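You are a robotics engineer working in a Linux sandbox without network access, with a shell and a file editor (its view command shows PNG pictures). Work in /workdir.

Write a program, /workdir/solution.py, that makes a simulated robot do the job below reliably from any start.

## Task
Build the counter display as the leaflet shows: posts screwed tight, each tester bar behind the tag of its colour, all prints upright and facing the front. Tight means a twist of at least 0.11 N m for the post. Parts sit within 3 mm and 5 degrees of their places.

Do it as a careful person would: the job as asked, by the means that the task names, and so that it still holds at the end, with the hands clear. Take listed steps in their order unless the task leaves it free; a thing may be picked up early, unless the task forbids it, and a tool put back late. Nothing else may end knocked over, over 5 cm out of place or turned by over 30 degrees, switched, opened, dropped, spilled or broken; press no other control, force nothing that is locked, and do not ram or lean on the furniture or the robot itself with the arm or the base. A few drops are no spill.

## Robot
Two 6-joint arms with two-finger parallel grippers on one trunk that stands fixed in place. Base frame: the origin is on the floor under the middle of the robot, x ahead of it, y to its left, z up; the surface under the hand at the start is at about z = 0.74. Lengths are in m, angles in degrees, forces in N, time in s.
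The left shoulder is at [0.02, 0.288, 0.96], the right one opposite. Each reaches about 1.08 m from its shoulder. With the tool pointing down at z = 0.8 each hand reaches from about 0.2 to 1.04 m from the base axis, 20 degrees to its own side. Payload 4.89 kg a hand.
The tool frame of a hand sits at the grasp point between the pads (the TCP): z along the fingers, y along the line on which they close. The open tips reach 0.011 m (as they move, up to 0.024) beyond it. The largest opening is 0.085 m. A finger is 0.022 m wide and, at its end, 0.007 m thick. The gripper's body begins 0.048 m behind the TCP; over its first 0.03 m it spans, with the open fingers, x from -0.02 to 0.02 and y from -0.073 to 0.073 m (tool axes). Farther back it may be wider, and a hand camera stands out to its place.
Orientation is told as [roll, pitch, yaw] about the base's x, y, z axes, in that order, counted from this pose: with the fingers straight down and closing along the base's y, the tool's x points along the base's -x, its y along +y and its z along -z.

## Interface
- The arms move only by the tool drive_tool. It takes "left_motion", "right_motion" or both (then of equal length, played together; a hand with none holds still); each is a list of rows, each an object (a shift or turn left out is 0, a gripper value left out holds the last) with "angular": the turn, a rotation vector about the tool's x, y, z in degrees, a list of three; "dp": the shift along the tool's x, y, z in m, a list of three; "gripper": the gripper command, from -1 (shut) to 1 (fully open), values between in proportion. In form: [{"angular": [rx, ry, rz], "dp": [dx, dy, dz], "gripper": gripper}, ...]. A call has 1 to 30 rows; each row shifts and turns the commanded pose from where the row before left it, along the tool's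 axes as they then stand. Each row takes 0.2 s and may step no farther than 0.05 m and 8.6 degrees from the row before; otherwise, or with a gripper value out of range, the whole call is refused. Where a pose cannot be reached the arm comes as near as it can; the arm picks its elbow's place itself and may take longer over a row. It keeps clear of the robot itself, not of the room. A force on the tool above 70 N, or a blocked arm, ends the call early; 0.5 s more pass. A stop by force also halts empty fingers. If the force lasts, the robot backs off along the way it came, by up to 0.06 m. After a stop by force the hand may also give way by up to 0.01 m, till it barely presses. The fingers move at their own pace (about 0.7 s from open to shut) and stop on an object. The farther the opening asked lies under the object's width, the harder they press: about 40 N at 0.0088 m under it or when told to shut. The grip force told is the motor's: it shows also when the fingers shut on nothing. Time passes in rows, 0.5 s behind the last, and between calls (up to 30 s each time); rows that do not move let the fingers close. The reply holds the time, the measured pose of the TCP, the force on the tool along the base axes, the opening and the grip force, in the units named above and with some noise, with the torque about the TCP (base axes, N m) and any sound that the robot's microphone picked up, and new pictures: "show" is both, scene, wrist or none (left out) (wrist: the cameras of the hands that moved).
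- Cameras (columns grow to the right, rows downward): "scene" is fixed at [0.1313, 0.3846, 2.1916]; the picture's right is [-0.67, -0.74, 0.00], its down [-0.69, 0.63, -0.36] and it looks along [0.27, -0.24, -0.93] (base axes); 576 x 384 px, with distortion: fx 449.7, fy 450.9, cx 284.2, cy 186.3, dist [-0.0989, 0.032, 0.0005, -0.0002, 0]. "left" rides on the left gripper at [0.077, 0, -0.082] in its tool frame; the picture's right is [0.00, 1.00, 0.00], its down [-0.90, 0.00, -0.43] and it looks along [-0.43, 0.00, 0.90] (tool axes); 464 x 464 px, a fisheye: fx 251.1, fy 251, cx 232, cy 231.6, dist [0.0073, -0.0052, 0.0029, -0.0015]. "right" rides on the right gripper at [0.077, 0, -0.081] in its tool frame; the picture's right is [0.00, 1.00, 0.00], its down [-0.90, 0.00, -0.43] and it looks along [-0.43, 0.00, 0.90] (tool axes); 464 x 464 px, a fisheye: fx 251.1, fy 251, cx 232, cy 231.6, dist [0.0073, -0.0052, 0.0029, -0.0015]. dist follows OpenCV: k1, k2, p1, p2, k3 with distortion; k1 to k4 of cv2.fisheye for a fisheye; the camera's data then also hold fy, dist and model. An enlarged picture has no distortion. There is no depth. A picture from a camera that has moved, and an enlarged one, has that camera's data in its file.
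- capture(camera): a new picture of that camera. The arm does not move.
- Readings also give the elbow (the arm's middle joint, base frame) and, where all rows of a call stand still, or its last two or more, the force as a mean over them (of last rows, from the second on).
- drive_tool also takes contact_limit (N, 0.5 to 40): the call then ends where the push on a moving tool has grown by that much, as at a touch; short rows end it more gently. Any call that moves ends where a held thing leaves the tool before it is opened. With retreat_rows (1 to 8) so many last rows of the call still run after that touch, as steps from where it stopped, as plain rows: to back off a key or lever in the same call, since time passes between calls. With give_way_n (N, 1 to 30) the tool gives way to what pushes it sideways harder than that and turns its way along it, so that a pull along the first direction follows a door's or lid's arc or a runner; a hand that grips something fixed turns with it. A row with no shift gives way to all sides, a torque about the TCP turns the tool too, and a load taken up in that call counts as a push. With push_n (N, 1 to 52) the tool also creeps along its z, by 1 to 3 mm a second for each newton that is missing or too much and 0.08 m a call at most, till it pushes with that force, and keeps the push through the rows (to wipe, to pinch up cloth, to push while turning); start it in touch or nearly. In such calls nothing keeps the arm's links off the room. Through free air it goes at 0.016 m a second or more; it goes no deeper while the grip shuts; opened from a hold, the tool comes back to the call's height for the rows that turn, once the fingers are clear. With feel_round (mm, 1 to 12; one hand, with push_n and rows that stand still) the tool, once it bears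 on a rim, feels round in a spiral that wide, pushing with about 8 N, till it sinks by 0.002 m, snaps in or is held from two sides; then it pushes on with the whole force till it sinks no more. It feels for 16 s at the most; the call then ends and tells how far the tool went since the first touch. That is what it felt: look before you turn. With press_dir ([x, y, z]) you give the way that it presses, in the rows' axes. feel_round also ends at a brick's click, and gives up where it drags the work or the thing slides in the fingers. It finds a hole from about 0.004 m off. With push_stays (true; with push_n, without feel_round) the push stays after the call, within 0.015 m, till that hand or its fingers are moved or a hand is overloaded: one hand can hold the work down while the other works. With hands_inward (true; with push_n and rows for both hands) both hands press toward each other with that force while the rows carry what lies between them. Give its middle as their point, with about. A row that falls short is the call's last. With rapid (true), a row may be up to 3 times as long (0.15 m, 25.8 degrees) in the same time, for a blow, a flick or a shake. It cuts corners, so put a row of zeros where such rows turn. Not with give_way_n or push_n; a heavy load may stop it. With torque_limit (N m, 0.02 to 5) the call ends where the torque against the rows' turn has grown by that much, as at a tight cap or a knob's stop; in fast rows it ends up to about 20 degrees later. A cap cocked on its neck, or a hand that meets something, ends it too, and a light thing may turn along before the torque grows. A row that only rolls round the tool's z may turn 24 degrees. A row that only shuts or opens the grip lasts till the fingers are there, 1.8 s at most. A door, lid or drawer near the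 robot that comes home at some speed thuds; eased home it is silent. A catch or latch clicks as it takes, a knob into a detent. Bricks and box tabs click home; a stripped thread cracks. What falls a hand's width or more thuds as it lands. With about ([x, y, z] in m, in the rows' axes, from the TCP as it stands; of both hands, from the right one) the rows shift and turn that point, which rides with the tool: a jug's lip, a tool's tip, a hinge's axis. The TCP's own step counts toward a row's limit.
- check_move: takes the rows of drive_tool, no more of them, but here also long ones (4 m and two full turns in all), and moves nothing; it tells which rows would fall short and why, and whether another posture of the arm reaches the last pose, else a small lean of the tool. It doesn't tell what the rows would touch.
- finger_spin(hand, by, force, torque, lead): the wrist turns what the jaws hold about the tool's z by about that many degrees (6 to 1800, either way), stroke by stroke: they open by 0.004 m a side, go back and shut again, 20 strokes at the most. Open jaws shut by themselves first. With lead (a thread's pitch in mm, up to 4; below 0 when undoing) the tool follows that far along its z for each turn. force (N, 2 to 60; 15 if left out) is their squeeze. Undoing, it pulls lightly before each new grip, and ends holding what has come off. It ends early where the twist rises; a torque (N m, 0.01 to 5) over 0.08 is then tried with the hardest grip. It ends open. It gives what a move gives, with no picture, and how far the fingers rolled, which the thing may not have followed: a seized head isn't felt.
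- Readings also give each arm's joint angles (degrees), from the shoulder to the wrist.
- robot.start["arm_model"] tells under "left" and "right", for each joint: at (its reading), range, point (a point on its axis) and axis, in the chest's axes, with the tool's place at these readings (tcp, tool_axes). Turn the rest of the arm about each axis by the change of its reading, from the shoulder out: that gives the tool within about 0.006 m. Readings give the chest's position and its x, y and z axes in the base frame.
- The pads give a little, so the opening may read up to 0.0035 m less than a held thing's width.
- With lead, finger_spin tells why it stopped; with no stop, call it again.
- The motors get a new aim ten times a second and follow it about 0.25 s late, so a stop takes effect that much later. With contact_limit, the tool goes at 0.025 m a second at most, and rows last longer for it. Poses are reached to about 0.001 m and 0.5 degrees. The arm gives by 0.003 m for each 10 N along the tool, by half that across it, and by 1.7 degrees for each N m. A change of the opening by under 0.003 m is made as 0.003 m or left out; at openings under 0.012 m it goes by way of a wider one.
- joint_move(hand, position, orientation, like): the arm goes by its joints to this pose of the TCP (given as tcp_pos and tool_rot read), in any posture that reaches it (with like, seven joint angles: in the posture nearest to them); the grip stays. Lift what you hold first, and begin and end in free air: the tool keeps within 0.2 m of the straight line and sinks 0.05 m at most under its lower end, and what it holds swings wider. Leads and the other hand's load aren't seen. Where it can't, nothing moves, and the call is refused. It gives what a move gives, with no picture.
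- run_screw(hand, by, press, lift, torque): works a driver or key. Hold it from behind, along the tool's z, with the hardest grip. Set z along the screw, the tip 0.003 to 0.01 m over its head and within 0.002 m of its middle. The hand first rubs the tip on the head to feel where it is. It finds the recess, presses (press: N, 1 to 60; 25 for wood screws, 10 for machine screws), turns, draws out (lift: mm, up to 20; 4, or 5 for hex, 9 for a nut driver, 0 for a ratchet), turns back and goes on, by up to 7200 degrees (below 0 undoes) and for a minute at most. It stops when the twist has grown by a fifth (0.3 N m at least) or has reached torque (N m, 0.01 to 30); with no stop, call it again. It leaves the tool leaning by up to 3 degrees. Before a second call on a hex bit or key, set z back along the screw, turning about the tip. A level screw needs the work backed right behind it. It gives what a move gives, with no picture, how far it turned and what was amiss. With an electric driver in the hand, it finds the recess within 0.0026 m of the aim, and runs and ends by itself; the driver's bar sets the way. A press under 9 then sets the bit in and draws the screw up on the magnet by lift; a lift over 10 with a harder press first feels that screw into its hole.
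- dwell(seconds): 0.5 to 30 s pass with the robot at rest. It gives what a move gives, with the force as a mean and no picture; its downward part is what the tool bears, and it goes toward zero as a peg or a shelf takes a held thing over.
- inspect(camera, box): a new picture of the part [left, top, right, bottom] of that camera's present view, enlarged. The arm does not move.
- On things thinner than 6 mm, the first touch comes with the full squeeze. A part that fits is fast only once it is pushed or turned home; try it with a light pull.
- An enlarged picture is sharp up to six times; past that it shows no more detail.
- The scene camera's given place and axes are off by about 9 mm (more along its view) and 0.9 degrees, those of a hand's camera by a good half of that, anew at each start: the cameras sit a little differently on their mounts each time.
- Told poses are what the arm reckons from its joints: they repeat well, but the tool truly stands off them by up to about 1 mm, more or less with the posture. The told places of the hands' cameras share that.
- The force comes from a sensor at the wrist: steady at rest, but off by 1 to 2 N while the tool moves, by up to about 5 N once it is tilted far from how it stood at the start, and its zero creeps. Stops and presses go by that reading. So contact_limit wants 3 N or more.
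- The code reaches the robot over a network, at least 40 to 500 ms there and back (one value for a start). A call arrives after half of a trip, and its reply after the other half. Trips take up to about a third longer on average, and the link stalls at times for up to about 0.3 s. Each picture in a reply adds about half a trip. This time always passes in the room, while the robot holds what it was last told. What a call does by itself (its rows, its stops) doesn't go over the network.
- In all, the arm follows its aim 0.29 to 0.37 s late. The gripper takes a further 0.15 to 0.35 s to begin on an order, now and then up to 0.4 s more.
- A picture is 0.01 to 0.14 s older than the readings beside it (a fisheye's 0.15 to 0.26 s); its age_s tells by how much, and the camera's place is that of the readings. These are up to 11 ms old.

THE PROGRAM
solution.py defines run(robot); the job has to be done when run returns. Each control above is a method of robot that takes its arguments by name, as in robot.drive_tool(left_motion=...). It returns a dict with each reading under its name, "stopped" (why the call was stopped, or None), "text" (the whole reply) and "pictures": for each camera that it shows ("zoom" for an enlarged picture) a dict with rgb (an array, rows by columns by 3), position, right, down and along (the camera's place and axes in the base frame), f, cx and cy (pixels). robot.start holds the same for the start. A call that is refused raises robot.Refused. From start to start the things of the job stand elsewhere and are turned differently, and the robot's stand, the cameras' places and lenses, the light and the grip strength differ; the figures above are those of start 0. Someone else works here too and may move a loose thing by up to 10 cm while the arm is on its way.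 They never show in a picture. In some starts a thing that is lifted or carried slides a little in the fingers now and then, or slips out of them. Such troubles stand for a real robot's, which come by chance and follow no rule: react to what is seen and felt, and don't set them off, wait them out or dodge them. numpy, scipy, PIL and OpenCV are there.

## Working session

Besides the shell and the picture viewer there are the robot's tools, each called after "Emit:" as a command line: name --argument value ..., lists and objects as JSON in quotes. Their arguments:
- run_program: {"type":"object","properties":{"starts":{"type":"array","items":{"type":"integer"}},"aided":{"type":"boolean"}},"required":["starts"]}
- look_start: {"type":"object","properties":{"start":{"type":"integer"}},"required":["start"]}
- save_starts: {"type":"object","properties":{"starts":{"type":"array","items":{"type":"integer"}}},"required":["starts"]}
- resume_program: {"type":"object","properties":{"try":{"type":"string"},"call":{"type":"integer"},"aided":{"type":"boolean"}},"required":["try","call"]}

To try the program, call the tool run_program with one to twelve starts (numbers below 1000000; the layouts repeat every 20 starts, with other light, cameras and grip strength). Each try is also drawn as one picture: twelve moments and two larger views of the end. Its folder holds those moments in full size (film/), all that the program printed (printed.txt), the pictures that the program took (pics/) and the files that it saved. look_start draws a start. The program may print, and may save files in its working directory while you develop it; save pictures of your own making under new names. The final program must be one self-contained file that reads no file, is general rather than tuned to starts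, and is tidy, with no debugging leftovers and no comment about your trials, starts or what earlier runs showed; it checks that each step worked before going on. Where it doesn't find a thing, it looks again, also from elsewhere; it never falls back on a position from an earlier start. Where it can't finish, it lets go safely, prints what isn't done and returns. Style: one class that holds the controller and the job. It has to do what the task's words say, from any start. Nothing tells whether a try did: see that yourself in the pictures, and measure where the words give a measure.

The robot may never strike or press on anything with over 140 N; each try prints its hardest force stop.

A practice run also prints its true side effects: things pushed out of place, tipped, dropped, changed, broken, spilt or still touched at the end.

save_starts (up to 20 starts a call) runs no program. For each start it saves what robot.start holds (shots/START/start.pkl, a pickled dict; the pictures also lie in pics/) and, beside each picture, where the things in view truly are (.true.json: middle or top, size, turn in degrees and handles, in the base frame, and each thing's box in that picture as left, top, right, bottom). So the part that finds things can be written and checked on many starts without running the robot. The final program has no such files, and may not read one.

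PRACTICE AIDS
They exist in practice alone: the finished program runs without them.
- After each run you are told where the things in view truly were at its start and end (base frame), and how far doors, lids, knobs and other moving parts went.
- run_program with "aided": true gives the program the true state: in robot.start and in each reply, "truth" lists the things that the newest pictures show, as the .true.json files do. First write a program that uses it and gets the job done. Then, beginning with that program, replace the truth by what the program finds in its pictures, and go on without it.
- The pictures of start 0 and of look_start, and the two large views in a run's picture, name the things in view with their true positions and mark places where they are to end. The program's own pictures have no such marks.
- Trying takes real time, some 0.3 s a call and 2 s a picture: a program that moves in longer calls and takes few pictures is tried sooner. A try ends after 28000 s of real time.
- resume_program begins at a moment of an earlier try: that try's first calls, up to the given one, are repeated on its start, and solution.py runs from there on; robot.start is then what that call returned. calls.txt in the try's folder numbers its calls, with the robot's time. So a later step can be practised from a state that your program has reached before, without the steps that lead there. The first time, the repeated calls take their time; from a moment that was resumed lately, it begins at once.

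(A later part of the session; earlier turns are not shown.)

View /workdir/runs/002_start1/pics/000_scene.png

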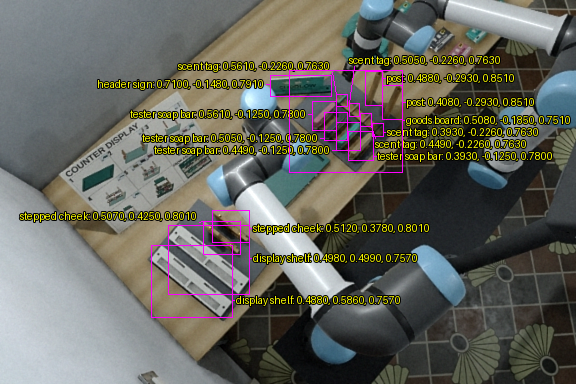

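```bash
cd /workdir; mkdir -p tmp; cat > tmp/mont.py <<'E'
import pickle,sys,cv2,numpy as np
for cam,sc in(('scene',1),):
  for k in range(3):
    ims=[pickle.load(open(f'shots/{i}/start.pkl','rb'))['pictures'][cam]['rgb'] for i in range(k*9,min(20,k*9+9))]
    while len(ims)<9: ims.append(np.zeros_like(ims[0]))
    m=np.vstack([np.hstack(ims[r*3:r*3+3]) for r in range(3)])
    cv2.imwrite(f'tmp/m_{cam}{k}.png',m[...,::-1])
E
python3 tmp/mont.py
python3 - <<'E'
import json,glob
for i in range(20):
    th={}
    for f in glob.glob(f'/workdir/shots/{i}/pics/*.true.json'):
        for t in json.load(open(f))['things']:
            th[(t['name'],tuple(t['centre']))]=t
    print('START',i)
    for k in sorted(th):
        t=th[k]; print('  ',t['name'],t['centre'],t['size'],t['yaw'],t['tilt'],t['foot_top_z'],{a:b for a,b in t.items() if a not in('name','centre','size','yaw','tilt','foot_top_z','box')} or '')
E
```

```text
START 0
   display base [0.593, 0.03, 0.756] [0.31, 0.208, 0.032] -90.0 0 [0.74, 0.772] 
   display shelf [0.512, 0.472, 0.757] [0.292, 0.056, 0.018] -176.0 0 [0.748, 0.766] 
   display shelf [0.56, 0.355, 0.757] [0.292, 0.056, 0.018] -1.0 0 [0.748, 0.766] 
   header sign [0.787, -0.341, 0.785] [0.248, 0.026, 0.091] -102.0 0 [0.74, 0.831] 
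   post [0.462, -0.393, 0.851] [0.022, 0.022, 0.206] 91.0 0 [0.748, 0.954] 
   post [0.542, -0.392, 0.851] [0.022, 0.022, 0.206] 91.0 0 [0.748, 0.954] 
   scent tag [0.446, -0.326, 0.763] [0.046, 0.006, 0.027] -89.0 0 [0.75, 0.777] 
   scent tag [0.502, -0.325, 0.763] [0.046, 0.006, 0.027] -89.0 0 [0.75, 0.777] 
   scent tag [0.558, -0.325, 0.763] [0.046, 0.006, 0.027] -89.0 0 [0.75, 0.777] 
   scent tag [0.614, -0.324, 0.763] [0.046, 0.006, 0.027] -89.0 0 [0.75, 0.777] 
   stepped cheek [0.557, 0.234, 0.801] [0.01, 0.132, 0.102] -91.0 0 [0.75, 0.852] 
   stepped cheek [0.558, 0.281, 0.801] [0.01, 0.132, 0.102] -91.0 0 [0.75, 0.852] 
   tester soap bar [0.445, -0.225, 0.78] [0.115, 0.061, 0.021] -89.0 90 [0.75, 0.811] 
   tester soap bar [0.501, -0.224, 0.78] [0.115, 0.061, 0.021] -89.0 90 [0.75, 0.811] 
   tester soap bar [0.557, -0.224, 0.78] [0.115, 0.061, 0.021] -89.0 90 [0.75, 0.811] 
   tester soap bar [0.613, -0.223, 0.78] [0.115, 0.061, 0.021] -89.0 90 [0.75, 0.811] 
START 1
   display shelf [0.488, 0.586, 0.757] [0.292, 0.056, 0.018] 6.0 0 [0.748, 0.766] 
   display shelf [0.498, 0.499, 0.757] [0.292, 0.056, 0.018] 6.0 0 [0.748, 0.766] 
   goods board [0.508, -0.185, 0.751] [0.26, 0.32, 0.022] -90.0 0 [0.74, 0.762] 
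   header sign [0.71, -0.148, 0.791] [0.248, 0.026, 0.091] -134.0 3 [0.74, 0.842] 
   post [0.408, -0.293, 0.851] [0.022, 0.022, 0.206] 90.0 0 [0.748, 0.954] 
   post [0.488, -0.293, 0.851] [0.022, 0.022, 0.206] 90.0 0 [0.748, 0.954] 
   scent tag [0.393, -0.226, 0.763] [0.046, 0.006, 0.027] -90.0 0 [0.75, 0.777] 
   scent tag [0.449, -0.226, 0.763] [0.046, 0.006, 0.027] -90.0 0 [0.75, 0.777] 
   scent tag [0.505, -0.226, 0.763] [0.046, 0.006, 0.027] -90.0 0 [0.75, 0.777] 
   scent tag [0.561, -0.226, 0.763] [0.046, 0.006, 0.027] -90.0 0 [0.75, 0.777] 
   stepped cheek [0.507, 0.425, 0.801] [0.01, 0.132, 0.102] -84.0 0 [0.75, 0.852] 
   stepped cheek [0.512, 0.378, 0.801] [0.01, 0.132, 0.102] -84.0 0 [0.75, 0.852] 
   tester soap bar [0.393, -0.125, 0.78] [0.115, 0.061, 0.021] -90.0 90 [0.75, 0.811] 
   tester soap bar [0.449, -0.125, 0.78] [0.115, 0.061, 0.021] -90.0 90 [0.75, 0.811] 
   tester soap bar [0.505, -0.125, 0.78] [0.115, 0.061, 0.021] -90.0 90 [0.75, 0.811] 
   tester soap bar [0.561, -0.125, 0.78] [0.115, 0.061, 0.021] -90.0 90 [0.75, 0.811] 
START 2
   display shelf [0.605, 0.409, 0.757] [0.292, 0.056, 0.018] -13.0 0 [0.748, 0.766] 
   display shelf [0.655, 0.3, 0.757] [0.292, 0.056, 0.018] 2.0 0 [0.748, 0.766] 
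   goods board [0.659, -0.331, 0.751] [0.26, 0.32, 0.022] -89.0 0 [0.74, 0.762] 
   header sign [0.84, -0.301, 0.792] [0.248, 0.026, 0.091] -44.0 4 [0.74, 0.844] 
   post [0.562, -0.441, 0.851] [0.022, 0.022, 0.206] 91.0 0 [0.748, 0.954] 
   post [0.642, -0.439, 0.851] [0.022, 0.022, 0.206] 91.0 0 [0.748, 0.954] 
   scent tag [0.545, -0.374, 0.763] [0.046, 0.006, 0.027] -89.0 0 [0.75, 0.777] 
   scent tag [0.601, -0.373, 0.763] [0.046, 0.006, 0.027] -89.0 0 [0.75, 0.777] 
   scent tag [0.657, -0.372, 0.763] [0.046, 0.006, 0.027] -89.0 0 [0.75, 0.777] 
   scent tag [0.713, -0.37, 0.763] [0.046, 0.006, 0.027] -89.0 0 [0.75, 0.777] 
   stepped cheek [0.657, 0.226, 0.801] [0.01, 0.132, 0.102] -88.0 0 [0.75, 0.852] 
   stepped cheek [0.659, 0.179, 0.801] [0.01, 0.132, 0.102] -88.0 0 [0.75, 0.852] 
   tester soap bar [0.543, -0.273, 0.78] [0.115, 0.061, 0.021] -89.0 90 [0.75, 0.811] 
   tester soap bar [0.599, -0.272, 0.78] [0.115, 0.061, 0.021] -89.0 90 [0.75, 0.811] 
   tester soap bar [0.655, -0.271, 0.78] [0.115, 0.061, 0.021] -89.0 90 [0.75, 0.811] 
   tester soap bar [0.711, -0.269, 0.78] [0.115, 0.061, 0.021] -89.0 90 [0.75, 0.811] 
START 3
   display base [0.593, -0.02, 0.756] [0.31, 0.208, 0.032] -90.0 0 [0.74, 0.772] 
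   display shelf [0.547, 0.42, 0.757] [0.292, 0.056, 0.018] 5.0 0 [0.748, 0.766] 
   display shelf [0.554, 0.332, 0.757] [0.292, 0.056, 0.018] 5.0 0 [0.748, 0.766] 
   header sign [0.738, -0.366, 0.791] [0.248, 0.026, 0.091] -107.0 7 [0.74, 0.843] 
   post [0.458, -0.443, 0.851] [0.022, 0.022, 0.206] 90.0 0 [0.748, 0.954] 
   post [0.538, -0.443, 0.851] [0.022, 0.022, 0.206] 90.0 0 [0.748, 0.954] 
   scent tag [0.443, -0.376, 0.763] [0.046, 0.006, 0.027] -90.0 0 [0.75, 0.777] 
   scent tag [0.499, -0.376, 0.763] [0.046, 0.006, 0.027] -90.0 0 [0.75, 0.777] 
   scent tag [0.555, -0.376, 0.763] [0.046, 0.006, 0.027] -90.0 0 [0.75, 0.777] 
   scent tag [0.611, -0.376, 0.763] [0.046, 0.006, 0.027] -90.0 0 [0.75, 0.777] 
   stepped cheek [0.56, 0.258, 0.801] [0.01, 0.132, 0.102] -85.0 0 [0.75, 0.852] 
   stepped cheek [0.564, 0.212, 0.801] [0.01, 0.132, 0.102] -85.0 0 [0.75, 0.852] 
   tester soap bar [0.443, -0.275, 0.78] [0.115, 0.061, 0.021] -90.0 90 [0.75, 0.811] 
   tester soap bar [0.499, -0.275, 0.78] [0.115, 0.061, 0.021] -90.0 90 [0.75, 0.811] 
   tester soap bar [0.555, -0.275, 0.78] [0.115, 0.061, 0.021] -90.0 90 [0.75, 0.811] 
   tester soap bar [0.611, -0.275, 0.78] [0.115, 0.061, 0.021] -90.0 90 [0.75, 0.811] 
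START 4
   display base [0.593, -0.02, 0.756] [0.31, 0.208, 0.032] -90.0 0 [0.74, 0.772] 
   display shelf [0.426, 0.198, 0.757] [0.292, 0.056, 0.018] -93.0 0 [0.748, 0.766] 
   display shelf [0.59, 0.387, 0.757] [0.292, 0.056, 0.018] -1.0 0 [0.748, 0.766] 
   header sign [0.768, -0.362, 0.791] [0.248, 0.026, 0.091] -168.0 3 [0.74, 0.842] 
   post [0.458, -0.443, 0.851] [0.022, 0.022, 0.206] 90.0 0 [0.748, 0.954] 
   post [0.538, -0.443, 0.851] [0.022, 0.022, 0.206] 90.0 0 [0.748, 0.954] 
   scent tag [0.443, -0.376, 0.763] [0.046, 0.006, 0.027] -90.0 0 [0.75, 0.777] 
   scent tag [0.499, -0.376, 0.763] [0.046, 0.006, 0.027] -90.0 0 [0.75, 0.777] 
   scent tag [0.555, -0.376, 0.763] [0.046, 0.006, 0.027] -90.0 0 [0.75, 0.777] 
   scent tag [0.611, -0.376, 0.763] [0.046, 0.006, 0.027] -90.0 0 [0.75, 0.777] 
   stepped cheek [0.562, 0.187, 0.801] [0.01, 0.132, 0.102] -93.0 0 [0.75, 0.852] 
   stepped cheek [0.565, 0.234, 0.801] [0.01, 0.132, 0.102] -93.0 0 [0.75, 0.852] 
   tester soap bar [0.443, -0.275, 0.78] [0.115, 0.061, 0.021] -90.0 90 [0.75, 0.811] 
   tester soap bar [0.499, -0.275, 0.78] [0.115, 0.061, 0.021] -90.0 90 [0.75, 0.811] 
   tester soap bar [0.555, -0.275, 0.78] [0.115, 0.061, 0.021] -90.0 90 [0.75, 0.811] 
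   tester soap bar [0.611, -0.275, 0.78] [0.115, 0.061, 0.021] -90.0 90 [0.75, 0.811] 
START 5
   display base [0.743, -0.02, 0.756] [0.31, 0.208, 0.032] -90.0 0 [0.74, 0.772] 
   display shelf [0.685, 0.423, 0.757] [0.292, 0.056, 0.018] 3.0 0 [0.748, 0.766] 
   display shelf [0.69, 0.335, 0.757] [0.292, 0.056, 0.018] 3.0 0 [0.748, 0.766] 
   header sign [0.941, -0.301, 0.785] [0.248, 0.026, 0.091] -93.0 0 [0.74, 0.831] 
   post [0.608, -0.443, 0.851] [0.022, 0.022, 0.206] 90.0 0 [0.748, 0.954] 
   post [0.688, -0.443, 0.851] [0.022, 0.022, 0.206] 90.0 0 [0.748, 0.954] 
   scent tag [0.593, -0.376, 0.763] [0.046, 0.006, 0.027] -90.0 0 [0.75, 0.777] 
   scent tag [0.649, -0.376, 0.763] [0.046, 0.006, 0.027] -90.0 0 [0.75, 0.777] 
   scent tag [0.705, -0.376, 0.763] [0.046, 0.006, 0.027] -90.0 0 [0.75, 0.777] 
   scent tag [0.761, -0.376, 0.763] [0.046, 0.006, 0.027] -90.0 0 [0.75, 0.777] 
   stepped cheek [0.694, 0.261, 0.801] [0.01, 0.132, 0.102] -87.0 0 [0.75, 0.852] 
   stepped cheek [0.696, 0.214, 0.801] [0.01, 0.132, 0.102] -87.0 0 [0.75, 0.852] 
   tester soap bar [0.593, -0.275, 0.78] [0.115, 0.061, 0.021] -90.0 90 [0.75, 0.811] 
   tester soap bar [0.649, -0.275, 0.78] [0.115, 0.061, 0.021] -90.0 90 [0.75, 0.811] 
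   tester soap bar [0.705, -0.275, 0.78] [0.115, 0.061, 0.021] -90.0 90 [0.75, 0.811] 
   tester soap bar [0.761, -0.275, 0.78] [0.115, 0.061, 0.021] -90.0 90 [0.75, 0.811] 
START 6
   display base [0.593, 0.08, 0.756] [0.31, 0.208, 0.032] -90.0 0 [0.74, 0.772] 
   display shelf [0.548, 0.505, 0.757] [0.292, 0.056, 0.018] 7.0 0 [0.748, 0.766] 
   display shelf [0.559, 0.418, 0.757] [0.292, 0.056, 0.018] 7.0 0 [0.748, 0.766] 
   header sign [0.773, -0.176, 0.791] [0.248, 0.026, 0.091] -155.0 3 [0.74, 0.842] 
   post [0.46, -0.335, 0.851] [0.022, 0.022, 0.206] 89.0 0 [0.748, 0.954] 
   post [0.54, -0.336, 0.851] [0.022, 0.022, 0.206] 89.0 0 [0.748, 0.954] 
   scent tag [0.445, -0.268, 0.763] [0.046, 0.006, 0.027] -91.0 0 [0.75, 0.777] 
   scent tag [0.501, -0.268, 0.763] [0.046, 0.006, 0.027] -91.0 0 [0.75, 0.777] 
   scent tag [0.557, -0.269, 0.763] [0.046, 0.006, 0.027] -91.0 0 [0.75, 0.777] 
   scent tag [0.613, -0.269, 0.763] [0.046, 0.006, 0.027] -91.0 0 [0.75, 0.777] 
   stepped cheek [0.569, 0.344, 0.801] [0.01, 0.132, 0.102] -83.0 0 [0.75, 0.852] 
   stepped cheek [0.575, 0.297, 0.801] [0.01, 0.132, 0.102] -83.0 0 [0.75, 0.852] 
   tester soap bar [0.446, -0.167, 0.78] [0.115, 0.061, 0.021] -91.0 90 [0.75, 0.811] 
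   tester soap bar [0.502, -0.167, 0.78] [0.115, 0.061, 0.021] -91.0 90 [0.75, 0.811] 
   tester soap bar [0.558, -0.168, 0.78] [0.115, 0.061, 0.021] -91.0 90 [0.75, 0.811] 
   tester soap bar [0.614, -0.168, 0.78] [0.115, 0.061, 0.021] -91.0 90 [0.75, 0.811] 
START 7
   display base [0.593, -0.02, 0.756] [0.31, 0.208, 0.032] -90.0 0 [0.74, 0.772] 
   display shelf [0.563, 0.409, 0.757] [0.292, 0.056, 0.018] 2.0 0 [0.748, 0.766] 
   display shelf [0.566, 0.321, 0.757] [0.292, 0.056, 0.018] 2.0 0 [0.748, 0.766] 
   header sign [0.799, -0.364, 0.785] [0.248, 0.026, 0.091] -105.0 0 [0.74, 0.831] 
   post [0.458, -0.443, 0.851] [0.022, 0.022, 0.206] 90.0 0 [0.748, 0.954] 
   post [0.538, -0.443, 0.851] [0.022, 0.022, 0.206] 90.0 0 [0.748, 0.954] 
   scent tag [0.443, -0.376, 0.763] [0.046, 0.006, 0.027] -90.0 0 [0.75, 0.777] 
   scent tag [0.499, -0.376, 0.763] [0.046, 0.006, 0.027] -90.0 0 [0.75, 0.777] 
   scent tag [0.555, -0.376, 0.763] [0.046, 0.006, 0.027] -90.0 0 [0.75, 0.777] 
   scent tag [0.611, -0.376, 0.763] [0.046, 0.006, 0.027] -90.0 0 [0.75, 0.777] 
   stepped cheek [0.569, 0.247, 0.801] [0.01, 0.132, 0.102] -88.0 0 [0.75, 0.852] 
   stepped cheek [0.571, 0.2, 0.801] [0.01, 0.132, 0.102] -88.0 0 [0.75, 0.852] 
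   tester soap bar [0.443, -0.275, 0.78] [0.115, 0.061, 0.021] -90.0 90 [0.75, 0.811] 
   tester soap bar [0.499, -0.275, 0.78] [0.115, 0.061, 0.021] -90.0 90 [0.75, 0.811] 
   tester soap bar [0.555, -0.275, 0.78] [0.115, 0.061, 0.021] -90.0 90 [0.75, 0.811] 
   tester soap bar [0.611, -0.275, 0.78] [0.115, 0.061, 0.021] -90.0 90 [0.75, 0.811] 
START 8
   display base [0.693, 0.08, 0.756] [0.31, 0.208, 0.032] -90.0 0 [0.74, 0.772] 
   display shelf [0.655, 0.392, 0.757] [0.292, 0.056, 0.018] -2.0 0 [0.748, 0.766] 
   display shelf [0.658, 0.48, 0.757] [0.292, 0.056, 0.018] -2.0 0 [0.748, 0.766] 
   header sign [0.896, -0.258, 0.749] [0.248, 0.026, 0.091] 95.0 97 [0.73, 0.767] 
   post [0.558, -0.343, 0.851] [0.022, 0.022, 0.206] 90.0 0 [0.748, 0.954] 
   post [0.638, -0.343, 0.851] [0.022, 0.022, 0.206] 90.0 0 [0.748, 0.954] 
   scent tag [0.543, -0.276, 0.763] [0.046, 0.006, 0.027] -90.0 0 [0.75, 0.777] 
   scent tag [0.599, -0.276, 0.763] [0.046, 0.006, 0.027] -90.0 0 [0.75, 0.777] 
   scent tag [0.655, -0.276, 0.763] [0.046, 0.006, 0.027] -90.0 0 [0.75, 0.777] 
   scent tag [0.711, -0.276, 0.763] [0.046, 0.006, 0.027] -90.0 0 [0.75, 0.777] 
   stepped cheek [0.652, 0.271, 0.801] [0.01, 0.132, 0.102] -92.0 0 [0.75, 0.852] 
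   stepped cheek [0.653, 0.318, 0.801] [0.01, 0.132, 0.102] -92.0 0 [0.75, 0.852] 
   tester soap bar [0.543, -0.175, 0.78] [0.115, 0.061, 0.021] -90.0 90 [0.75, 0.811] 
   tester soap bar [0.599, -0.175, 0.78] [0.115, 0.061, 0.021] -90.0 90 [0.75, 0.811] 
   tester soap bar [0.655, -0.175, 0.78] [0.115, 0.061, 0.021] -90.0 90 [0.75, 0.811] 
   tester soap bar [0.711, -0.175, 0.78] [0.115, 0.061, 0.021] -90.0 90 [0.75, 0.811] 
START 9
   display base [0.593, -0.02, 0.756] [0.31, 0.208, 0.032] -90.0 0 [0.74, 0.772] 
   display shelf [0.532, 0.31, 0.757] [0.292, 0.056, 0.018] -2.0 0 [0.748, 0.766] 
   display shelf [0.564, 0.426, 0.757] [0.292, 0.056, 0.018] 0.0 0 [0.748, 0.766] 
   header sign [0.823, -0.246, 0.785] [0.248, 0.026, 0.091] 97.0 0 [0.74, 0.831] 
   post [0.458, -0.442, 0.851] [0.022, 0.022, 0.206] 90.0 0 [0.748, 0.954] 
   post [0.538, -0.442, 0.851] [0.022, 0.022, 0.206] 90.0 0 [0.748, 0.954] 
   scent tag [0.443, -0.375, 0.763] [0.046, 0.006, 0.027] -90.0 0 [0.75, 0.777] 
   scent tag [0.499, -0.375, 0.763] [0.046, 0.006, 0.027] -90.0 0 [0.75, 0.777] 
   scent tag [0.555, -0.375, 0.763] [0.046, 0.006, 0.027] -90.0 0 [0.75, 0.777] 
   scent tag [0.611, -0.375, 0.763] [0.046, 0.006, 0.027] -90.0 0 [0.75, 0.777] 
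   stepped cheek [0.528, 0.189, 0.801] [0.01, 0.132, 0.102] -92.0 0 [0.75, 0.852] 
   stepped cheek [0.529, 0.236, 0.801] [0.01, 0.132, 0.102] -92.0 0 [0.75, 0.852] 
   tester soap bar [0.443, -0.274, 0.78] [0.115, 0.061, 0.021] -90.0 90 [0.75, 0.811] 
   tester soap bar [0.499, -0.274, 0.78] [0.115, 0.061, 0.021] -90.0 90 [0.75, 0.811] 
   tester soap bar [0.555, -0.274, 0.78] [0.115, 0.061, 0.021] -90.0 90 [0.75, 0.811] 
   tester soap bar [0.611, -0.274, 0.78] [0.115, 0.061, 0.021] -90.0 90 [0.75, 0.811] 
START 10
   display shelf [0.528, 0.364, 0.757] [0.292, 0.056, 0.018] 1.0 0 [0.748, 0.766] 
   display shelf [0.556, 0.477, 0.757] [0.292, 0.056, 0.018] 19.0 0 [0.748, 0.766] 
   goods board [0.558, -0.285, 0.751] [0.26, 0.32, 0.022] -90.0 0 [0.74, 0.762] 
   header sign [0.798, -0.136, 0.785] [0.248, 0.026, 0.091] -85.0 0 [0.74, 0.831] 
   post [0.458, -0.393, 0.851] [0.022, 0.022, 0.206] 90.0 0 [0.748, 0.954] 
   post [0.538, -0.393, 0.851] [0.022, 0.022, 0.206] 90.0 0 [0.748, 0.954] 
   scent tag [0.443, -0.326, 0.763] [0.046, 0.006, 0.027] -90.0 0 [0.75, 0.777] 
   scent tag [0.499, -0.326, 0.763] [0.046, 0.006, 0.027] -90.0 0 [0.75, 0.777] 
   scent tag [0.555, -0.326, 0.763] [0.046, 0.006, 0.027] -90.0 0 [0.75, 0.777] 
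   scent tag [0.611, -0.326, 0.763] [0.046, 0.006, 0.027] -90.0 0 [0.75, 0.777] 
   stepped cheek [0.529, 0.29, 0.801] [0.01, 0.132, 0.102] -89.0 0 [0.75, 0.852] 
   stepped cheek [0.53, 0.243, 0.801] [0.01, 0.132, 0.102] -89.0 0 [0.75, 0.852] 
   tester soap bar [0.443, -0.225, 0.78] [0.115, 0.061, 0.021] -90.0 90 [0.75, 0.811] 
   tester soap bar [0.499, -0.225, 0.78] [0.115, 0.061, 0.021] -90.0 90 [0.75, 0.811] 
   tester soap bar [0.555, -0.225, 0.78] [0.115, 0.061, 0.021] -90.0 90 [0.75, 0.811] 
   tester soap bar [0.611, -0.225, 0.78] [0.115, 0.061, 0.021] -90.0 90 [0.75, 0.811] 
START 11
   display shelf [0.614, 0.373, 0.757] [0.292, 0.056, 0.018] -1.0 0 [0.748, 0.766] 
   display shelf [0.615, 0.461, 0.757] [0.292, 0.056, 0.018] -1.0 0 [0.748, 0.766] 
   goods board [0.61, -0.28, 0.751] [0.26, 0.32, 0.022] -87.0 0 [0.74, 0.762] 
   header sign [0.767, -0.324, 0.793] [0.248, 0.026, 0.091] 59.0 0 [0.748, 0.839] 
   post [0.515, -0.393, 0.851] [0.022, 0.022, 0.206] 93.0 0 [0.748, 0.954] 
   post [0.595, -0.389, 0.851] [0.022, 0.022, 0.206] 93.0 0 [0.748, 0.954] 
   scent tag [0.497, -0.327, 0.763] [0.046, 0.006, 0.027] -87.0 0 [0.75, 0.777] 
   scent tag [0.553, -0.324, 0.763] [0.046, 0.006, 0.027] -87.0 0 [0.75, 0.777] 
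   scent tag [0.609, -0.321, 0.763] [0.046, 0.006, 0.027] -87.0 0 [0.75, 0.777] 
   scent tag [0.665, -0.318, 0.763] [0.046, 0.006, 0.027] -87.0 0 [0.75, 0.777] 
   stepped cheek [0.612, 0.252, 0.801] [0.01, 0.132, 0.102] -91.0 0 [0.75, 0.852] 
   stepped cheek [0.613, 0.299, 0.801] [0.01, 0.132, 0.102] -91.0 0 [0.75, 0.852] 
   tester soap bar [0.492, -0.226, 0.78] [0.115, 0.061, 0.021] -87.0 90 [0.75, 0.811] 
   tester soap bar [0.548, -0.223, 0.78] [0.115, 0.061, 0.021] -87.0 90 [0.75, 0.811] 
   tester soap bar [0.603, -0.22, 0.78] [0.115, 0.061, 0.021] -87.0 90 [0.75, 0.811] 
   tester soap bar [0.659, -0.217, 0.78] [0.115, 0.061, 0.021] -87.0 90 [0.75, 0.811] 
START 12
   display shelf [0.71, 0.429, 0.757] [0.292, 0.056, 0.018] -3.0 0 [0.748, 0.766] 
   display shelf [0.719, 0.308, 0.757] [0.292, 0.056, 0.018] 1.0 0 [0.748, 0.766] 
   header sign [0.909, -0.24, 0.785] [0.248, 0.026, 0.091] -77.0 0 [0.74, 0.831] 
   post [0.608, -0.443, 0.851] [0.022, 0.022, 0.206] 90.0 0 [0.748, 0.954] 
   post [0.688, -0.443, 0.851] [0.022, 0.022, 0.206] 90.0 0 [0.748, 0.954] 
   scent tag [0.593, -0.376, 0.763] [0.046, 0.006, 0.027] -90.0 0 [0.75, 0.777] 
   scent tag [0.649, -0.376, 0.763] [0.046, 0.006, 0.027] -90.0 0 [0.75, 0.777] 
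   scent tag [0.705, -0.376, 0.763] [0.046, 0.006, 0.027] -90.0 0 [0.75, 0.777] 
   scent tag [0.761, -0.376, 0.763] [0.046, 0.006, 0.027] -90.0 0 [0.75, 0.777] 
   shelf board [0.719, 0.302, 0.75] [0.26, 0.32, 0.02] -89.0 0 [0.74, 0.76] 
   stepped cheek [0.72, 0.234, 0.801] [0.01, 0.132, 0.102] -89.0 0 [0.75, 0.852] 
   stepped cheek [0.721, 0.187, 0.801] [0.01, 0.132, 0.102] -89.0 0 [0.75, 0.852] 
   tester soap bar [0.593, -0.275, 0.78] [0.115, 0.061, 0.021] -90.0 90 [0.75, 0.811] 
   tester soap bar [0.649, -0.275, 0.78] [0.115, 0.061, 0.021] -90.0 90 [0.75, 0.811] 
   tester soap bar [0.705, -0.275, 0.78] [0.115, 0.061, 0.021] -90.0 90 [0.75, 0.811] 
   tester soap bar [0.761, -0.275, 0.78] [0.115, 0.061, 0.021] -90.0 90 [0.75, 0.811] 
START 13
   display base [0.693, -0.02, 0.756] [0.31, 0.208, 0.032] -90.0 0 [0.74, 0.772] 
   display shelf [0.603, 0.43, 0.757] [0.292, 0.056, 0.018] -176.0 0 [0.748, 0.766] 
   display shelf [0.648, 0.341, 0.757] [0.292, 0.056, 0.018] -7.0 0 [0.748, 0.766] 
   header sign [0.867, -0.369, 0.791] [0.248, 0.026, 0.091] 18.0 3 [0.74, 0.842] 
   post [0.558, -0.443, 0.851] [0.022, 0.022, 0.206] 90.0 0 [0.748, 0.954] 
   post [0.638, -0.443, 0.851] [0.022, 0.022, 0.206] 90.0 0 [0.748, 0.954] 
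   scent tag [0.543, -0.376, 0.763] [0.046, 0.006, 0.027] -90.0 0 [0.75, 0.777] 
   scent tag [0.599, -0.376, 0.763] [0.046, 0.006, 0.027] -90.0 0 [0.75, 0.777] 
   scent tag [0.655, -0.376, 0.763] [0.046, 0.006, 0.027] -90.0 0 [0.75, 0.777] 
   scent tag [0.711, -0.376, 0.763] [0.046, 0.006, 0.027] -90.0 0 [0.75, 0.777] 
   stepped cheek [0.634, 0.221, 0.801] [0.01, 0.132, 0.102] -97.0 0 [0.75, 0.852] 
   stepped cheek [0.639, 0.267, 0.801] [0.01, 0.132, 0.102] -97.0 0 [0.75, 0.852] 
   tester soap bar [0.543, -0.275, 0.78] [0.115, 0.061, 0.021] -90.0 90 [0.75, 0.811] 
   tester soap bar [0.599, -0.275, 0.78] [0.115, 0.061, 0.021] -90.0 90 [0.75, 0.811] 
   tester soap bar [0.655, -0.275, 0.78] [0.115, 0.061, 0.021] -90.0 90 [0.75, 0.811] 
   tester soap bar [0.711, -0.275, 0.78] [0.115, 0.061, 0.021] -90.0 90 [0.75, 0.811] 
START 14
   display base [0.643, 0.13, 0.756] [0.31, 0.208, 0.032] -90.0 0 [0.74, 0.772] 
   display shelf [0.608, 0.451, 0.757] [0.292, 0.056, 0.018] 0.0 0 [0.748, 0.766] 
   display shelf [0.639, 0.57, 0.757] [0.292, 0.056, 0.018] 10.0 0 [0.748, 0.766] 
   header sign [0.792, -0.189, 0.792] [0.248, 0.026, 0.091] -55.0 5 [0.74, 0.843] 
   post [0.508, -0.293, 0.851] [0.022, 0.022, 0.206] 90.0 0 [0.748, 0.954] 
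   post [0.588, -0.293, 0.851] [0.022, 0.022, 0.206] 90.0 0 [0.748, 0.954] 
   scent tag [0.493, -0.226, 0.763] [0.046, 0.006, 0.027] -90.0 0 [0.75, 0.777] 
   scent tag [0.549, -0.226, 0.763] [0.046, 0.006, 0.027] -90.0 0 [0.75, 0.777] 
   scent tag [0.605, -0.226, 0.763] [0.046, 0.006, 0.027] -90.0 0 [0.75, 0.777] 
   scent tag [0.661, -0.226, 0.763] [0.046, 0.006, 0.027] -90.0 0 [0.75, 0.777] 
   stepped cheek [0.608, 0.33, 0.801] [0.01, 0.132, 0.102] -90.0 0 [0.75, 0.852] 
   stepped cheek [0.608, 0.377, 0.801] [0.01, 0.132, 0.102] -90.0 0 [0.75, 0.852] 
   tester soap bar [0.493, -0.125, 0.78] [0.115, 0.061, 0.021] -90.0 90 [0.75, 0.811] 
   tester soap bar [0.549, -0.125, 0.78] [0.115, 0.061, 0.021] -90.0 90 [0.75, 0.811] 
   tester soap bar [0.605, -0.125, 0.78] [0.115, 0.061, 0.021] -90.0 90 [0.75, 0.811] 
   tester soap bar [0.661, -0.125, 0.78] [0.115, 0.061, 0.021] -90.0 90 [0.75, 0.811] 
START 15
   display shelf [0.559, 0.29, 0.757] [0.292, 0.056, 0.018] -11.0 0 [0.748, 0.766] 
   display shelf [0.572, 0.424, 0.757] [0.292, 0.056, 0.018] 0.0 0 [0.748, 0.766] 
   goods board [0.558, -0.335, 0.751] [0.26, 0.32, 0.022] -90.0 0 [0.74, 0.762] 
   header sign [0.734, -0.372, 0.792] [0.248, 0.026, 0.091] 117.0 6 [0.74, 0.844] 
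   post [0.458, -0.443, 0.851] [0.022, 0.022, 0.206] 90.0 0 [0.748, 0.954] 
   post [0.538, -0.443, 0.851] [0.022, 0.022, 0.206] 90.0 0 [0.748, 0.954] 
   scent tag [0.443, -0.376, 0.763] [0.046, 0.006, 0.027] -90.0 0 [0.75, 0.777] 
   scent tag [0.499, -0.376, 0.763] [0.046, 0.006, 0.027] -90.0 0 [0.75, 0.777] 
   scent tag [0.555, -0.376, 0.763] [0.046, 0.006, 0.027] -90.0 0 [0.75, 0.777] 
   scent tag [0.611, -0.376, 0.763] [0.046, 0.006, 0.027] -90.0 0 [0.75, 0.777] 
   stepped cheek [0.533, 0.184, 0.801] [0.01, 0.132, 0.102] -96.0 0 [0.75, 0.852] 
   stepped cheek [0.538, 0.231, 0.801] [0.01, 0.132, 0.102] -96.0 0 [0.75, 0.852] 
   tester soap bar [0.443, -0.275, 0.78] [0.115, 0.061, 0.021] -90.0 90 [0.75, 0.811] 
   tester soap bar [0.499, -0.275, 0.78] [0.115, 0.061, 0.021] -90.0 90 [0.75, 0.811] 
   tester soap bar [0.555, -0.275, 0.78] [0.115, 0.061, 0.021] -90.0 90 [0.75, 0.811] 
   tester soap bar [0.611, -0.275, 0.78] [0.115, 0.061, 0.021] -90.0 90 [0.75, 0.811] 
START 16
   display shelf [0.591, 0.56, 0.754] [0.292, 0.056, 0.018] 8.0 6 [0.74, 0.767] 
   display shelf [0.6, 0.408, 0.757] [0.292, 0.056, 0.018] 179.0 0 [0.748, 0.766] 
   goods board [0.608, -0.235, 0.751] [0.26, 0.32, 0.022] -90.0 0 [0.74, 0.762] 
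   header sign [0.738, -0.235, 0.793] [0.248, 0.026, 0.091] -90.0 0 [0.748, 0.839] 
   post [0.508, -0.343, 0.851] [0.022, 0.022, 0.206] 90.0 0 [0.748, 0.954] 
   post [0.588, -0.343, 0.851] [0.022, 0.022, 0.206] 90.0 0 [0.748, 0.954] 
   scent tag [0.493, -0.276, 0.763] [0.046, 0.006, 0.027] -90.0 0 [0.75, 0.777] 
   scent tag [0.549, -0.276, 0.763] [0.046, 0.006, 0.027] -90.0 0 [0.75, 0.777] 
   scent tag [0.605, -0.276, 0.763] [0.046, 0.006, 0.027] -90.0 0 [0.75, 0.777] 
   scent tag [0.661, -0.276, 0.763] [0.046, 0.006, 0.027] -90.0 0 [0.75, 0.777] 
   stepped cheek [0.608, 0.28, 0.801] [0.01, 0.132, 0.102] -90.0 0 [0.75, 0.852] 
   stepped cheek [0.608, 0.327, 0.801] [0.01, 0.132, 0.102] -90.0 0 [0.75, 0.852] 
   tester soap bar [0.493, -0.175, 0.78] [0.115, 0.061, 0.021] -90.0 90 [0.75, 0.811] 
   tester soap bar [0.549, -0.175, 0.78] [0.115, 0.061, 0.021] -90.0 90 [0.75, 0.811] 
   tester soap bar [0.605, -0.175, 0.78] [0.115, 0.061, 0.021] -90.0 90 [0.75, 0.811] 
   tester soap bar [0.661, -0.175, 0.78] [0.115, 0.061, 0.021] -90.0 90 [0.75, 0.811] 
START 17
   display shelf [0.639, 0.461, 0.757] [0.292, 0.056, 0.018] -5.0 0 [0.748, 0.766] 
   display shelf [0.647, 0.549, 0.757] [0.292, 0.056, 0.018] -5.0 0 [0.748, 0.766] 
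   goods board [0.658, -0.185, 0.751] [0.26, 0.32, 0.022] -90.0 0 [0.74, 0.762] 
   header sign [0.885, -0.168, 0.791] [0.248, 0.026, 0.091] -155.0 3 [0.74, 0.841] 
   post [0.558, -0.293, 0.851] [0.022, 0.022, 0.206] 90.0 0 [0.748, 0.954] 
   post [0.638, -0.293, 0.851] [0.022, 0.022, 0.206] 90.0 0 [0.748, 0.954] 
   scent tag [0.543, -0.226, 0.763] [0.046, 0.006, 0.027] -90.0 0 [0.75, 0.777] 
   scent tag [0.599, -0.226, 0.763] [0.046, 0.006, 0.027] -90.0 0 [0.75, 0.777] 
   scent tag [0.655, -0.226, 0.763] [0.046, 0.006, 0.027] -90.0 0 [0.75, 0.777] 
   scent tag [0.711, -0.226, 0.763] [0.046, 0.006, 0.027] -90.0 0 [0.75, 0.777] 
   stepped cheek [0.629, 0.34, 0.801] [0.01, 0.132, 0.102] -95.0 0 [0.75, 0.852] 
   stepped cheek [0.633, 0.387, 0.801] [0.01, 0.132, 0.102] -95.0 0 [0.75, 0.852] 
   tester soap bar [0.543, -0.125, 0.78] [0.115, 0.061, 0.021] -90.0 90 [0.75, 0.811] 
   tester soap bar [0.599, -0.125, 0.78] [0.115, 0.061, 0.021] -90.0 90 [0.75, 0.811] 
   tester soap bar [0.655, -0.125, 0.78] [0.115, 0.061, 0.021] -90.0 90 [0.75, 0.811] 
   tester soap bar [0.711, -0.125, 0.78] [0.115, 0.061, 0.021] -90.0 90 [0.75, 0.811] 
START 18
   display base [0.643, 0.08, 0.756] [0.31, 0.208, 0.032] -90.0 0 [0.74, 0.772] 
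   display shelf [0.592, 0.521, 0.757] [0.292, 0.056, 0.018] 2.0 0 [0.748, 0.766] 
   display shelf [0.595, 0.433, 0.757] [0.292, 0.056, 0.018] 2.0 0 [0.748, 0.766] 
   header sign [0.83, -0.158, 0.791] [0.248, 0.026, 0.091] -9.0 2 [0.74, 0.842] 
   post [0.508, -0.34, 0.851] [0.022, 0.022, 0.206] 90.0 0 [0.748, 0.954] 
   post [0.588, -0.339, 0.851] [0.022, 0.022, 0.206] 90.0 0 [0.748, 0.954] 
   scent tag [0.493, -0.273, 0.763] [0.046, 0.006, 0.027] -90.0 0 [0.75, 0.777] 
   scent tag [0.549, -0.272, 0.763] [0.046, 0.006, 0.027] -90.0 0 [0.75, 0.777] 
   scent tag [0.605, -0.272, 0.763] [0.046, 0.006, 0.027] -90.0 0 [0.75, 0.777] 
   scent tag [0.661, -0.272, 0.763] [0.046, 0.006, 0.027] -90.0 0 [0.75, 0.777] 
   stepped cheek [0.598, 0.359, 0.801] [0.01, 0.132, 0.102] -88.0 0 [0.75, 0.852] 
   stepped cheek [0.6, 0.313, 0.801] [0.01, 0.132, 0.102] -88.0 0 [0.75, 0.852] 
   tester soap bar [0.492, -0.172, 0.78] [0.115, 0.061, 0.021] -90.0 90 [0.75, 0.811] 
   tester soap bar [0.548, -0.171, 0.78] [0.115, 0.061, 0.021] -90.0 90 [0.75, 0.811] 
   tester soap bar [0.604, -0.171, 0.78] [0.115, 0.061, 0.021] -90.0 90 [0.75, 0.811] 
   tester soap bar [0.66, -0.171, 0.78] [0.115, 0.061, 0.021] -90.0 90 [0.75, 0.811] 
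START 19
   display base [0.643, 0.03, 0.756] [0.31, 0.208, 0.032] -90.0 0 [0.74, 0.772] 
   display shelf [0.618, 0.47, 0.757] [0.292, 0.056, 0.018] 1.0 0 [0.748, 0.766] 
   display shelf [0.62, 0.382, 0.757] [0.292, 0.056, 0.018] 1.0 0 [0.748, 0.766] 
   header sign [0.816, -0.23, 0.791] [0.248, 0.026, 0.091] 177.0 3 [0.74, 0.843] 
   post [0.508, -0.393, 0.851] [0.022, 0.022, 0.206] 90.0 0 [0.748, 0.954] 
   post [0.588, -0.393, 0.851] [0.022, 0.022, 0.206] 90.0 0 [0.748, 0.954] 
   scent tag [0.493, -0.326, 0.763] [0.046, 0.006, 0.027] -90.0 0 [0.75, 0.777] 
   scent tag [0.549, -0.326, 0.763] [0.046, 0.006, 0.027] -90.0 0 [0.75, 0.777] 
   scent tag [0.605, -0.326, 0.763] [0.046, 0.006, 0.027] -90.0 0 [0.75, 0.777] 
   scent tag [0.661, -0.326, 0.763] [0.046, 0.006, 0.027] -90.0 0 [0.75, 0.777] 
   stepped cheek [0.622, 0.308, 0.801] [0.01, 0.132, 0.102] -89.0 0 [0.75, 0.852] 
   stepped cheek [0.623, 0.261, 0.801] [0.01, 0.132, 0.102] -89.0 0 [0.75, 0.852] 
   tester soap bar [0.493, -0.225, 0.78] [0.115, 0.061, 0.021] -90.0 90 [0.75, 0.811] 
   tester soap bar [0.549, -0.225, 0.78] [0.115, 0.061, 0.021] -90.0 90 [0.75, 0.811] 
   tester soap bar [0.605, -0.225, 0.78] [0.115, 0.061, 0.021] -90.0 90 [0.75, 0.811] 
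   tester soap bar [0.661, -0.225, 0.78] [0.115, 0.061, 0.021] -90.0 90 [0.75, 0.811] 
```

View /workdir/tmp/m_scene0.png

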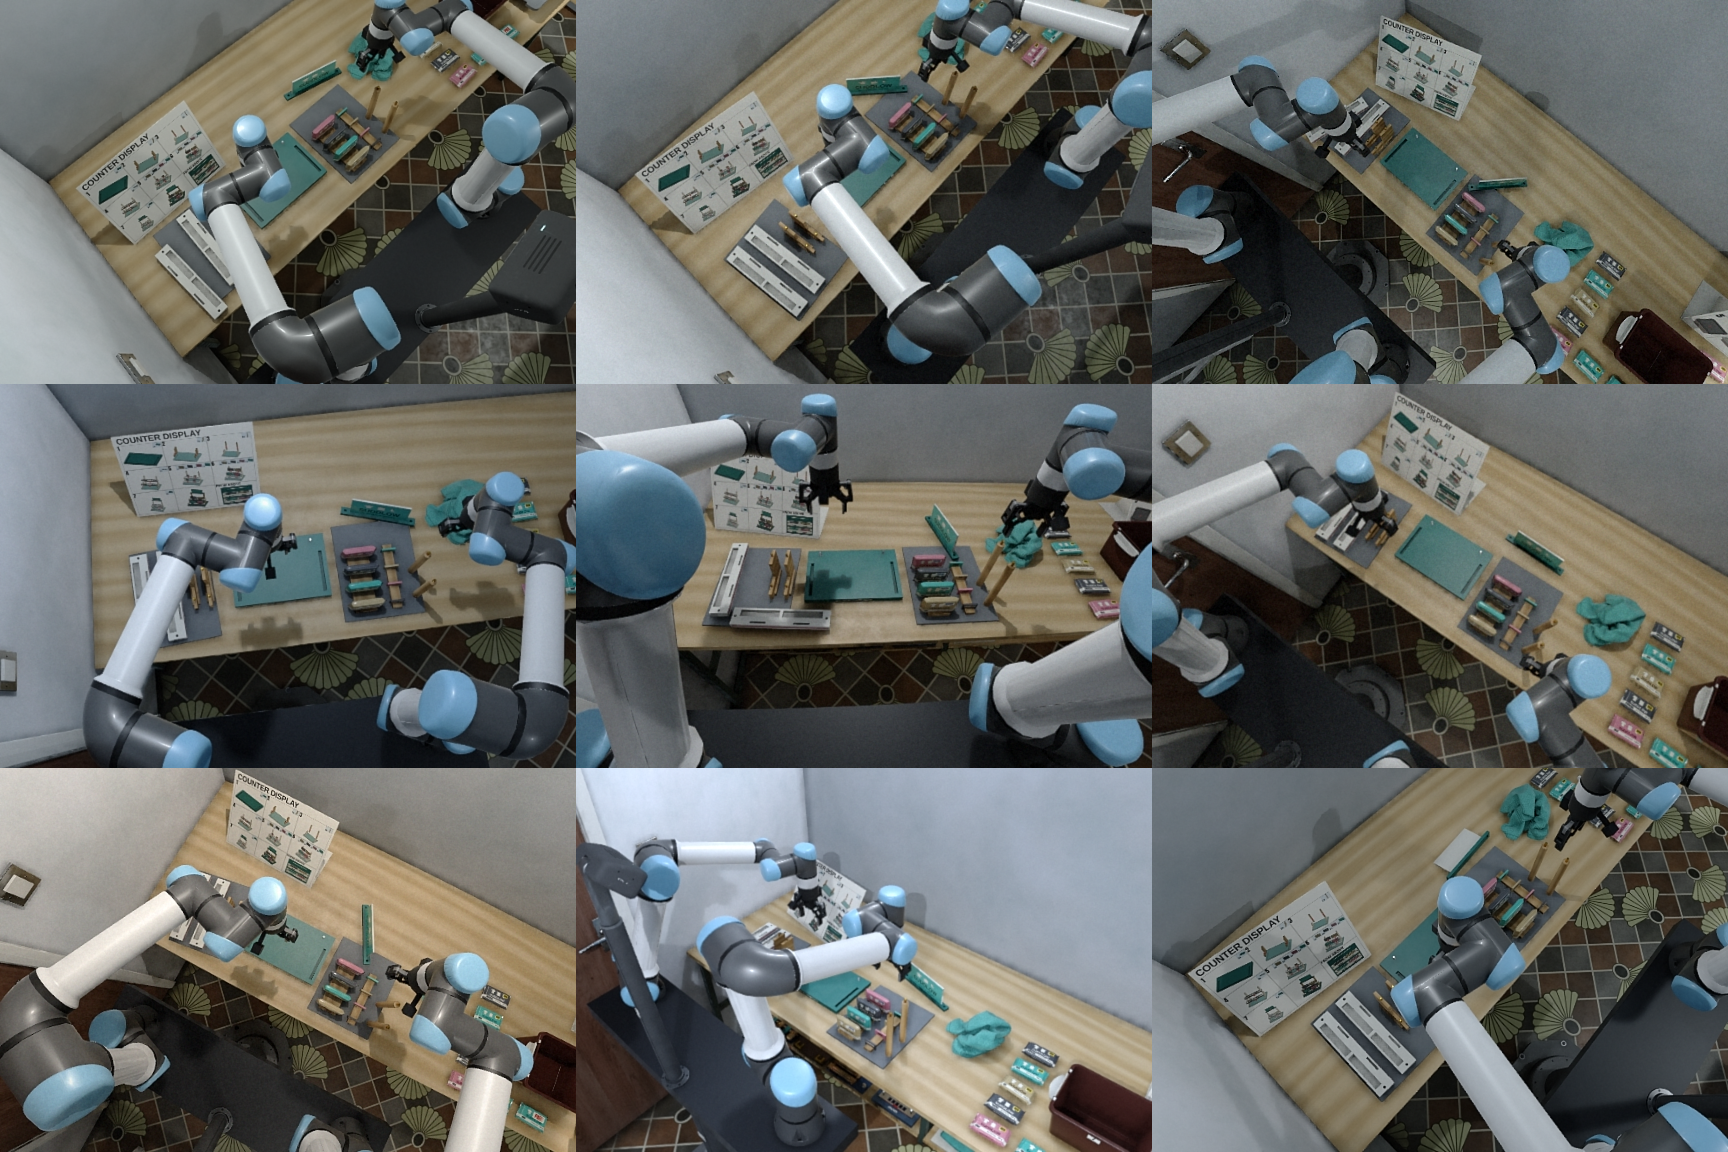

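View /workdir/tmp/m_scene1.png

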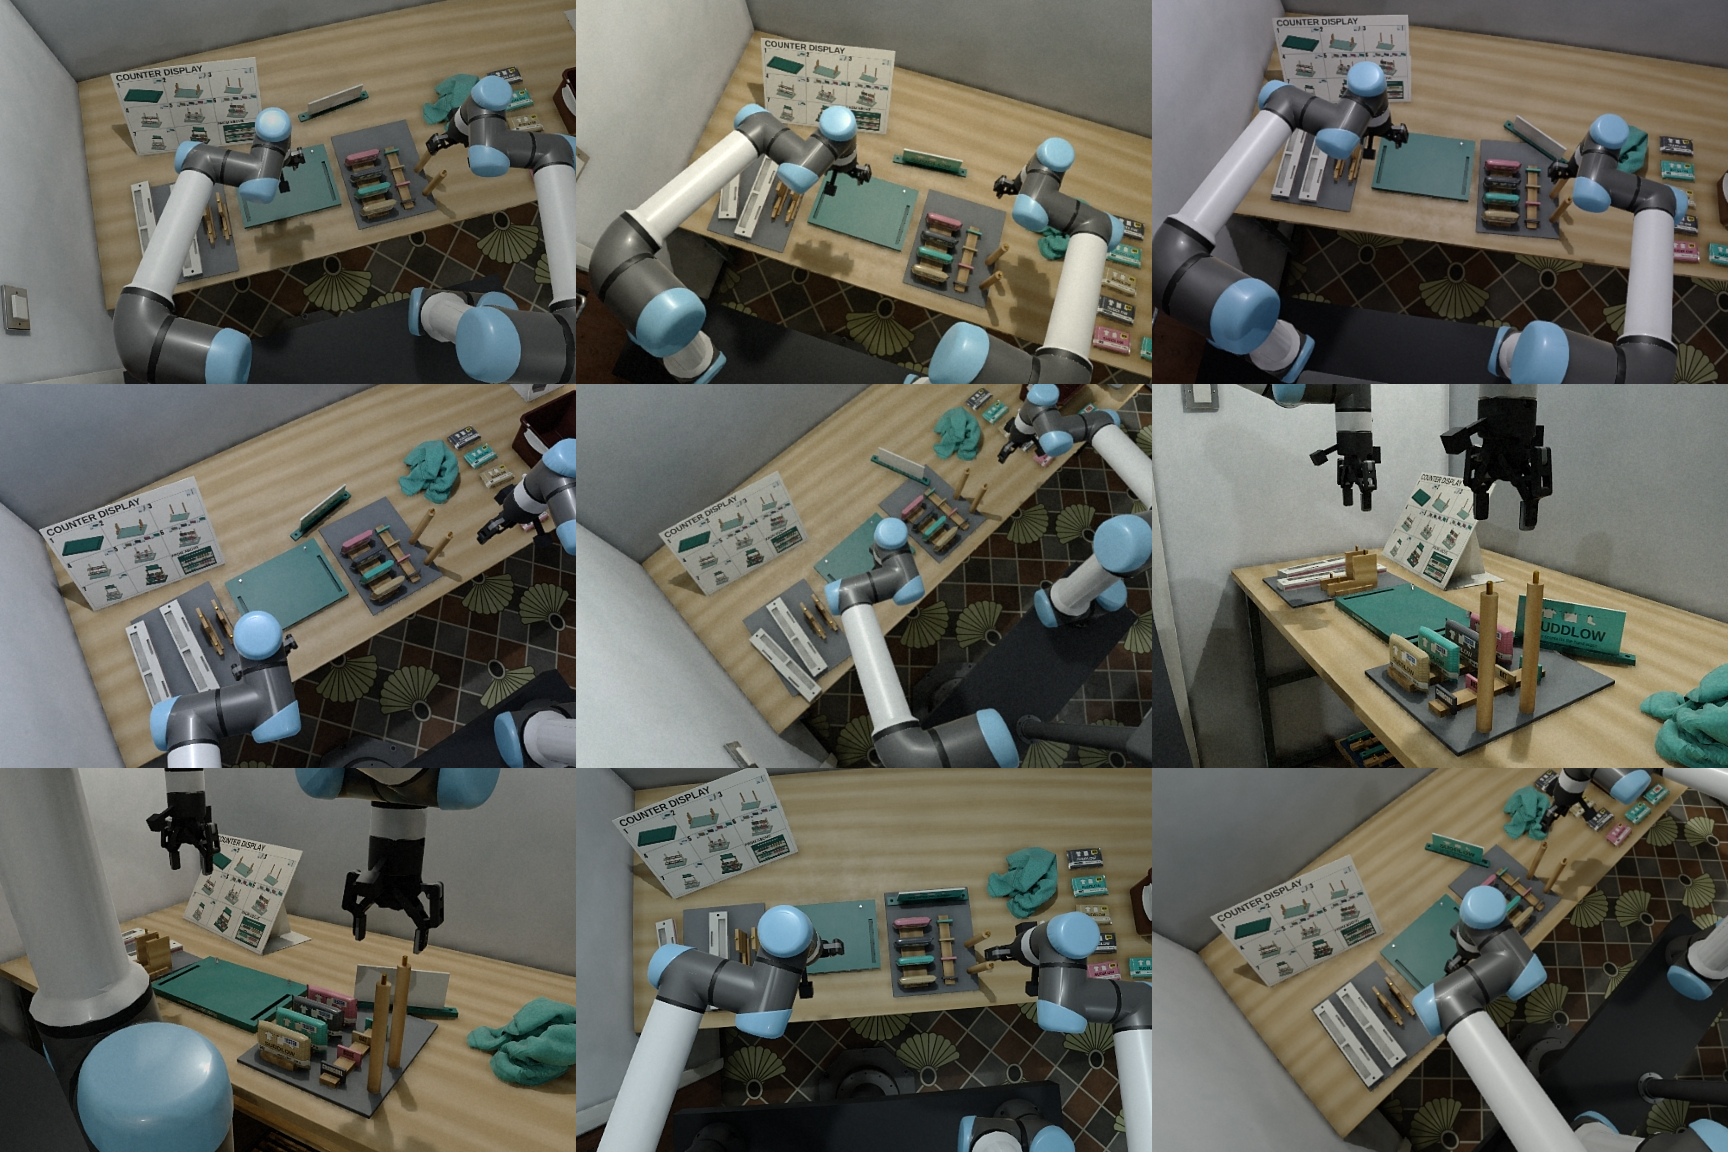

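```bash
cd /workdir; cat > tmp/lib.py <<'E'
import numpy as np, cv2, pickle
from scipy.spatial.transform import Rotation as Rot
R0=np.diag([-1.,1.,-1.])
def rpy2R(r): return Rot.from_euler('xyz',r,degrees=True).as_matrix()@R0
def R2rpy(R): return Rot.from_matrix(R@R0.T).as_euler('xyz',degrees=True)
class X:
    def __init__(s,robot):
        s.r=robot; s.last=robot.start
        s.cmd={h:(np.array(robot.start[h+'_tcp_pos']),rpy2R(robot.start[h+'_tool_rot'])) for h in('left','right')}
    def rows(s,h,p,R,step=0.04,ang=7):
        p0,Ra=s.cmd[h]
        rv=Rot.from_matrix(Ra.T@R).as_rotvec(degrees=True)
        n=int(max(1,np.ceil(np.linalg.norm(p-p0)/step),np.ceil(np.linalg.norm(rv)/ang)))
        out=[];Rc=Ra
        for i in range(n):
            out.append({'dp':list(Rc.T@(p-p0)/n),'angular':list(rv/n)})
            Rc=Rc@Rot.from_rotvec(rv/n,degrees=True).as_matrix()
        return out
    def go(s,h,p,rpy=(0,0,0),**k):
        p=np.array(p,float);R=rpy2R(rpy)
        rows=s.rows(h,p,R)
        for i in range(0,len(rows),30):
            s.last=s.r.drive_tool(**{h+'_motion':rows[i:i+30]},**k)
        s.cmd[h]=(p,R)
        print(h,p,rpy,'->',s.last[h+'_tcp_pos'],s.last[h+'_tool_rot'],s.last['stopped'])
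        return s.last
E
cat tmp/lib.py > solution.py; cat >> solution.py <<'E'
def run(robot):
    x=X(robot)
    x.go('left',[0.68,0.33,1.0],(0,-25,0))
    r=robot.capture(camera='left'); print(r['text'])
    for b in ([60,60,404,404],[100,100,232,232],[232,100,364,232],[100,232,232,364],[232,232,364,364],[166,166,298,298]):
        r=robot.inspect(camera='left',box=b)
    print(r['text']); print({k:(v if k!='rgb' else v.shape) for k,v in r['pictures']['zoom'].items()})
E
```

```text
(no output)
```

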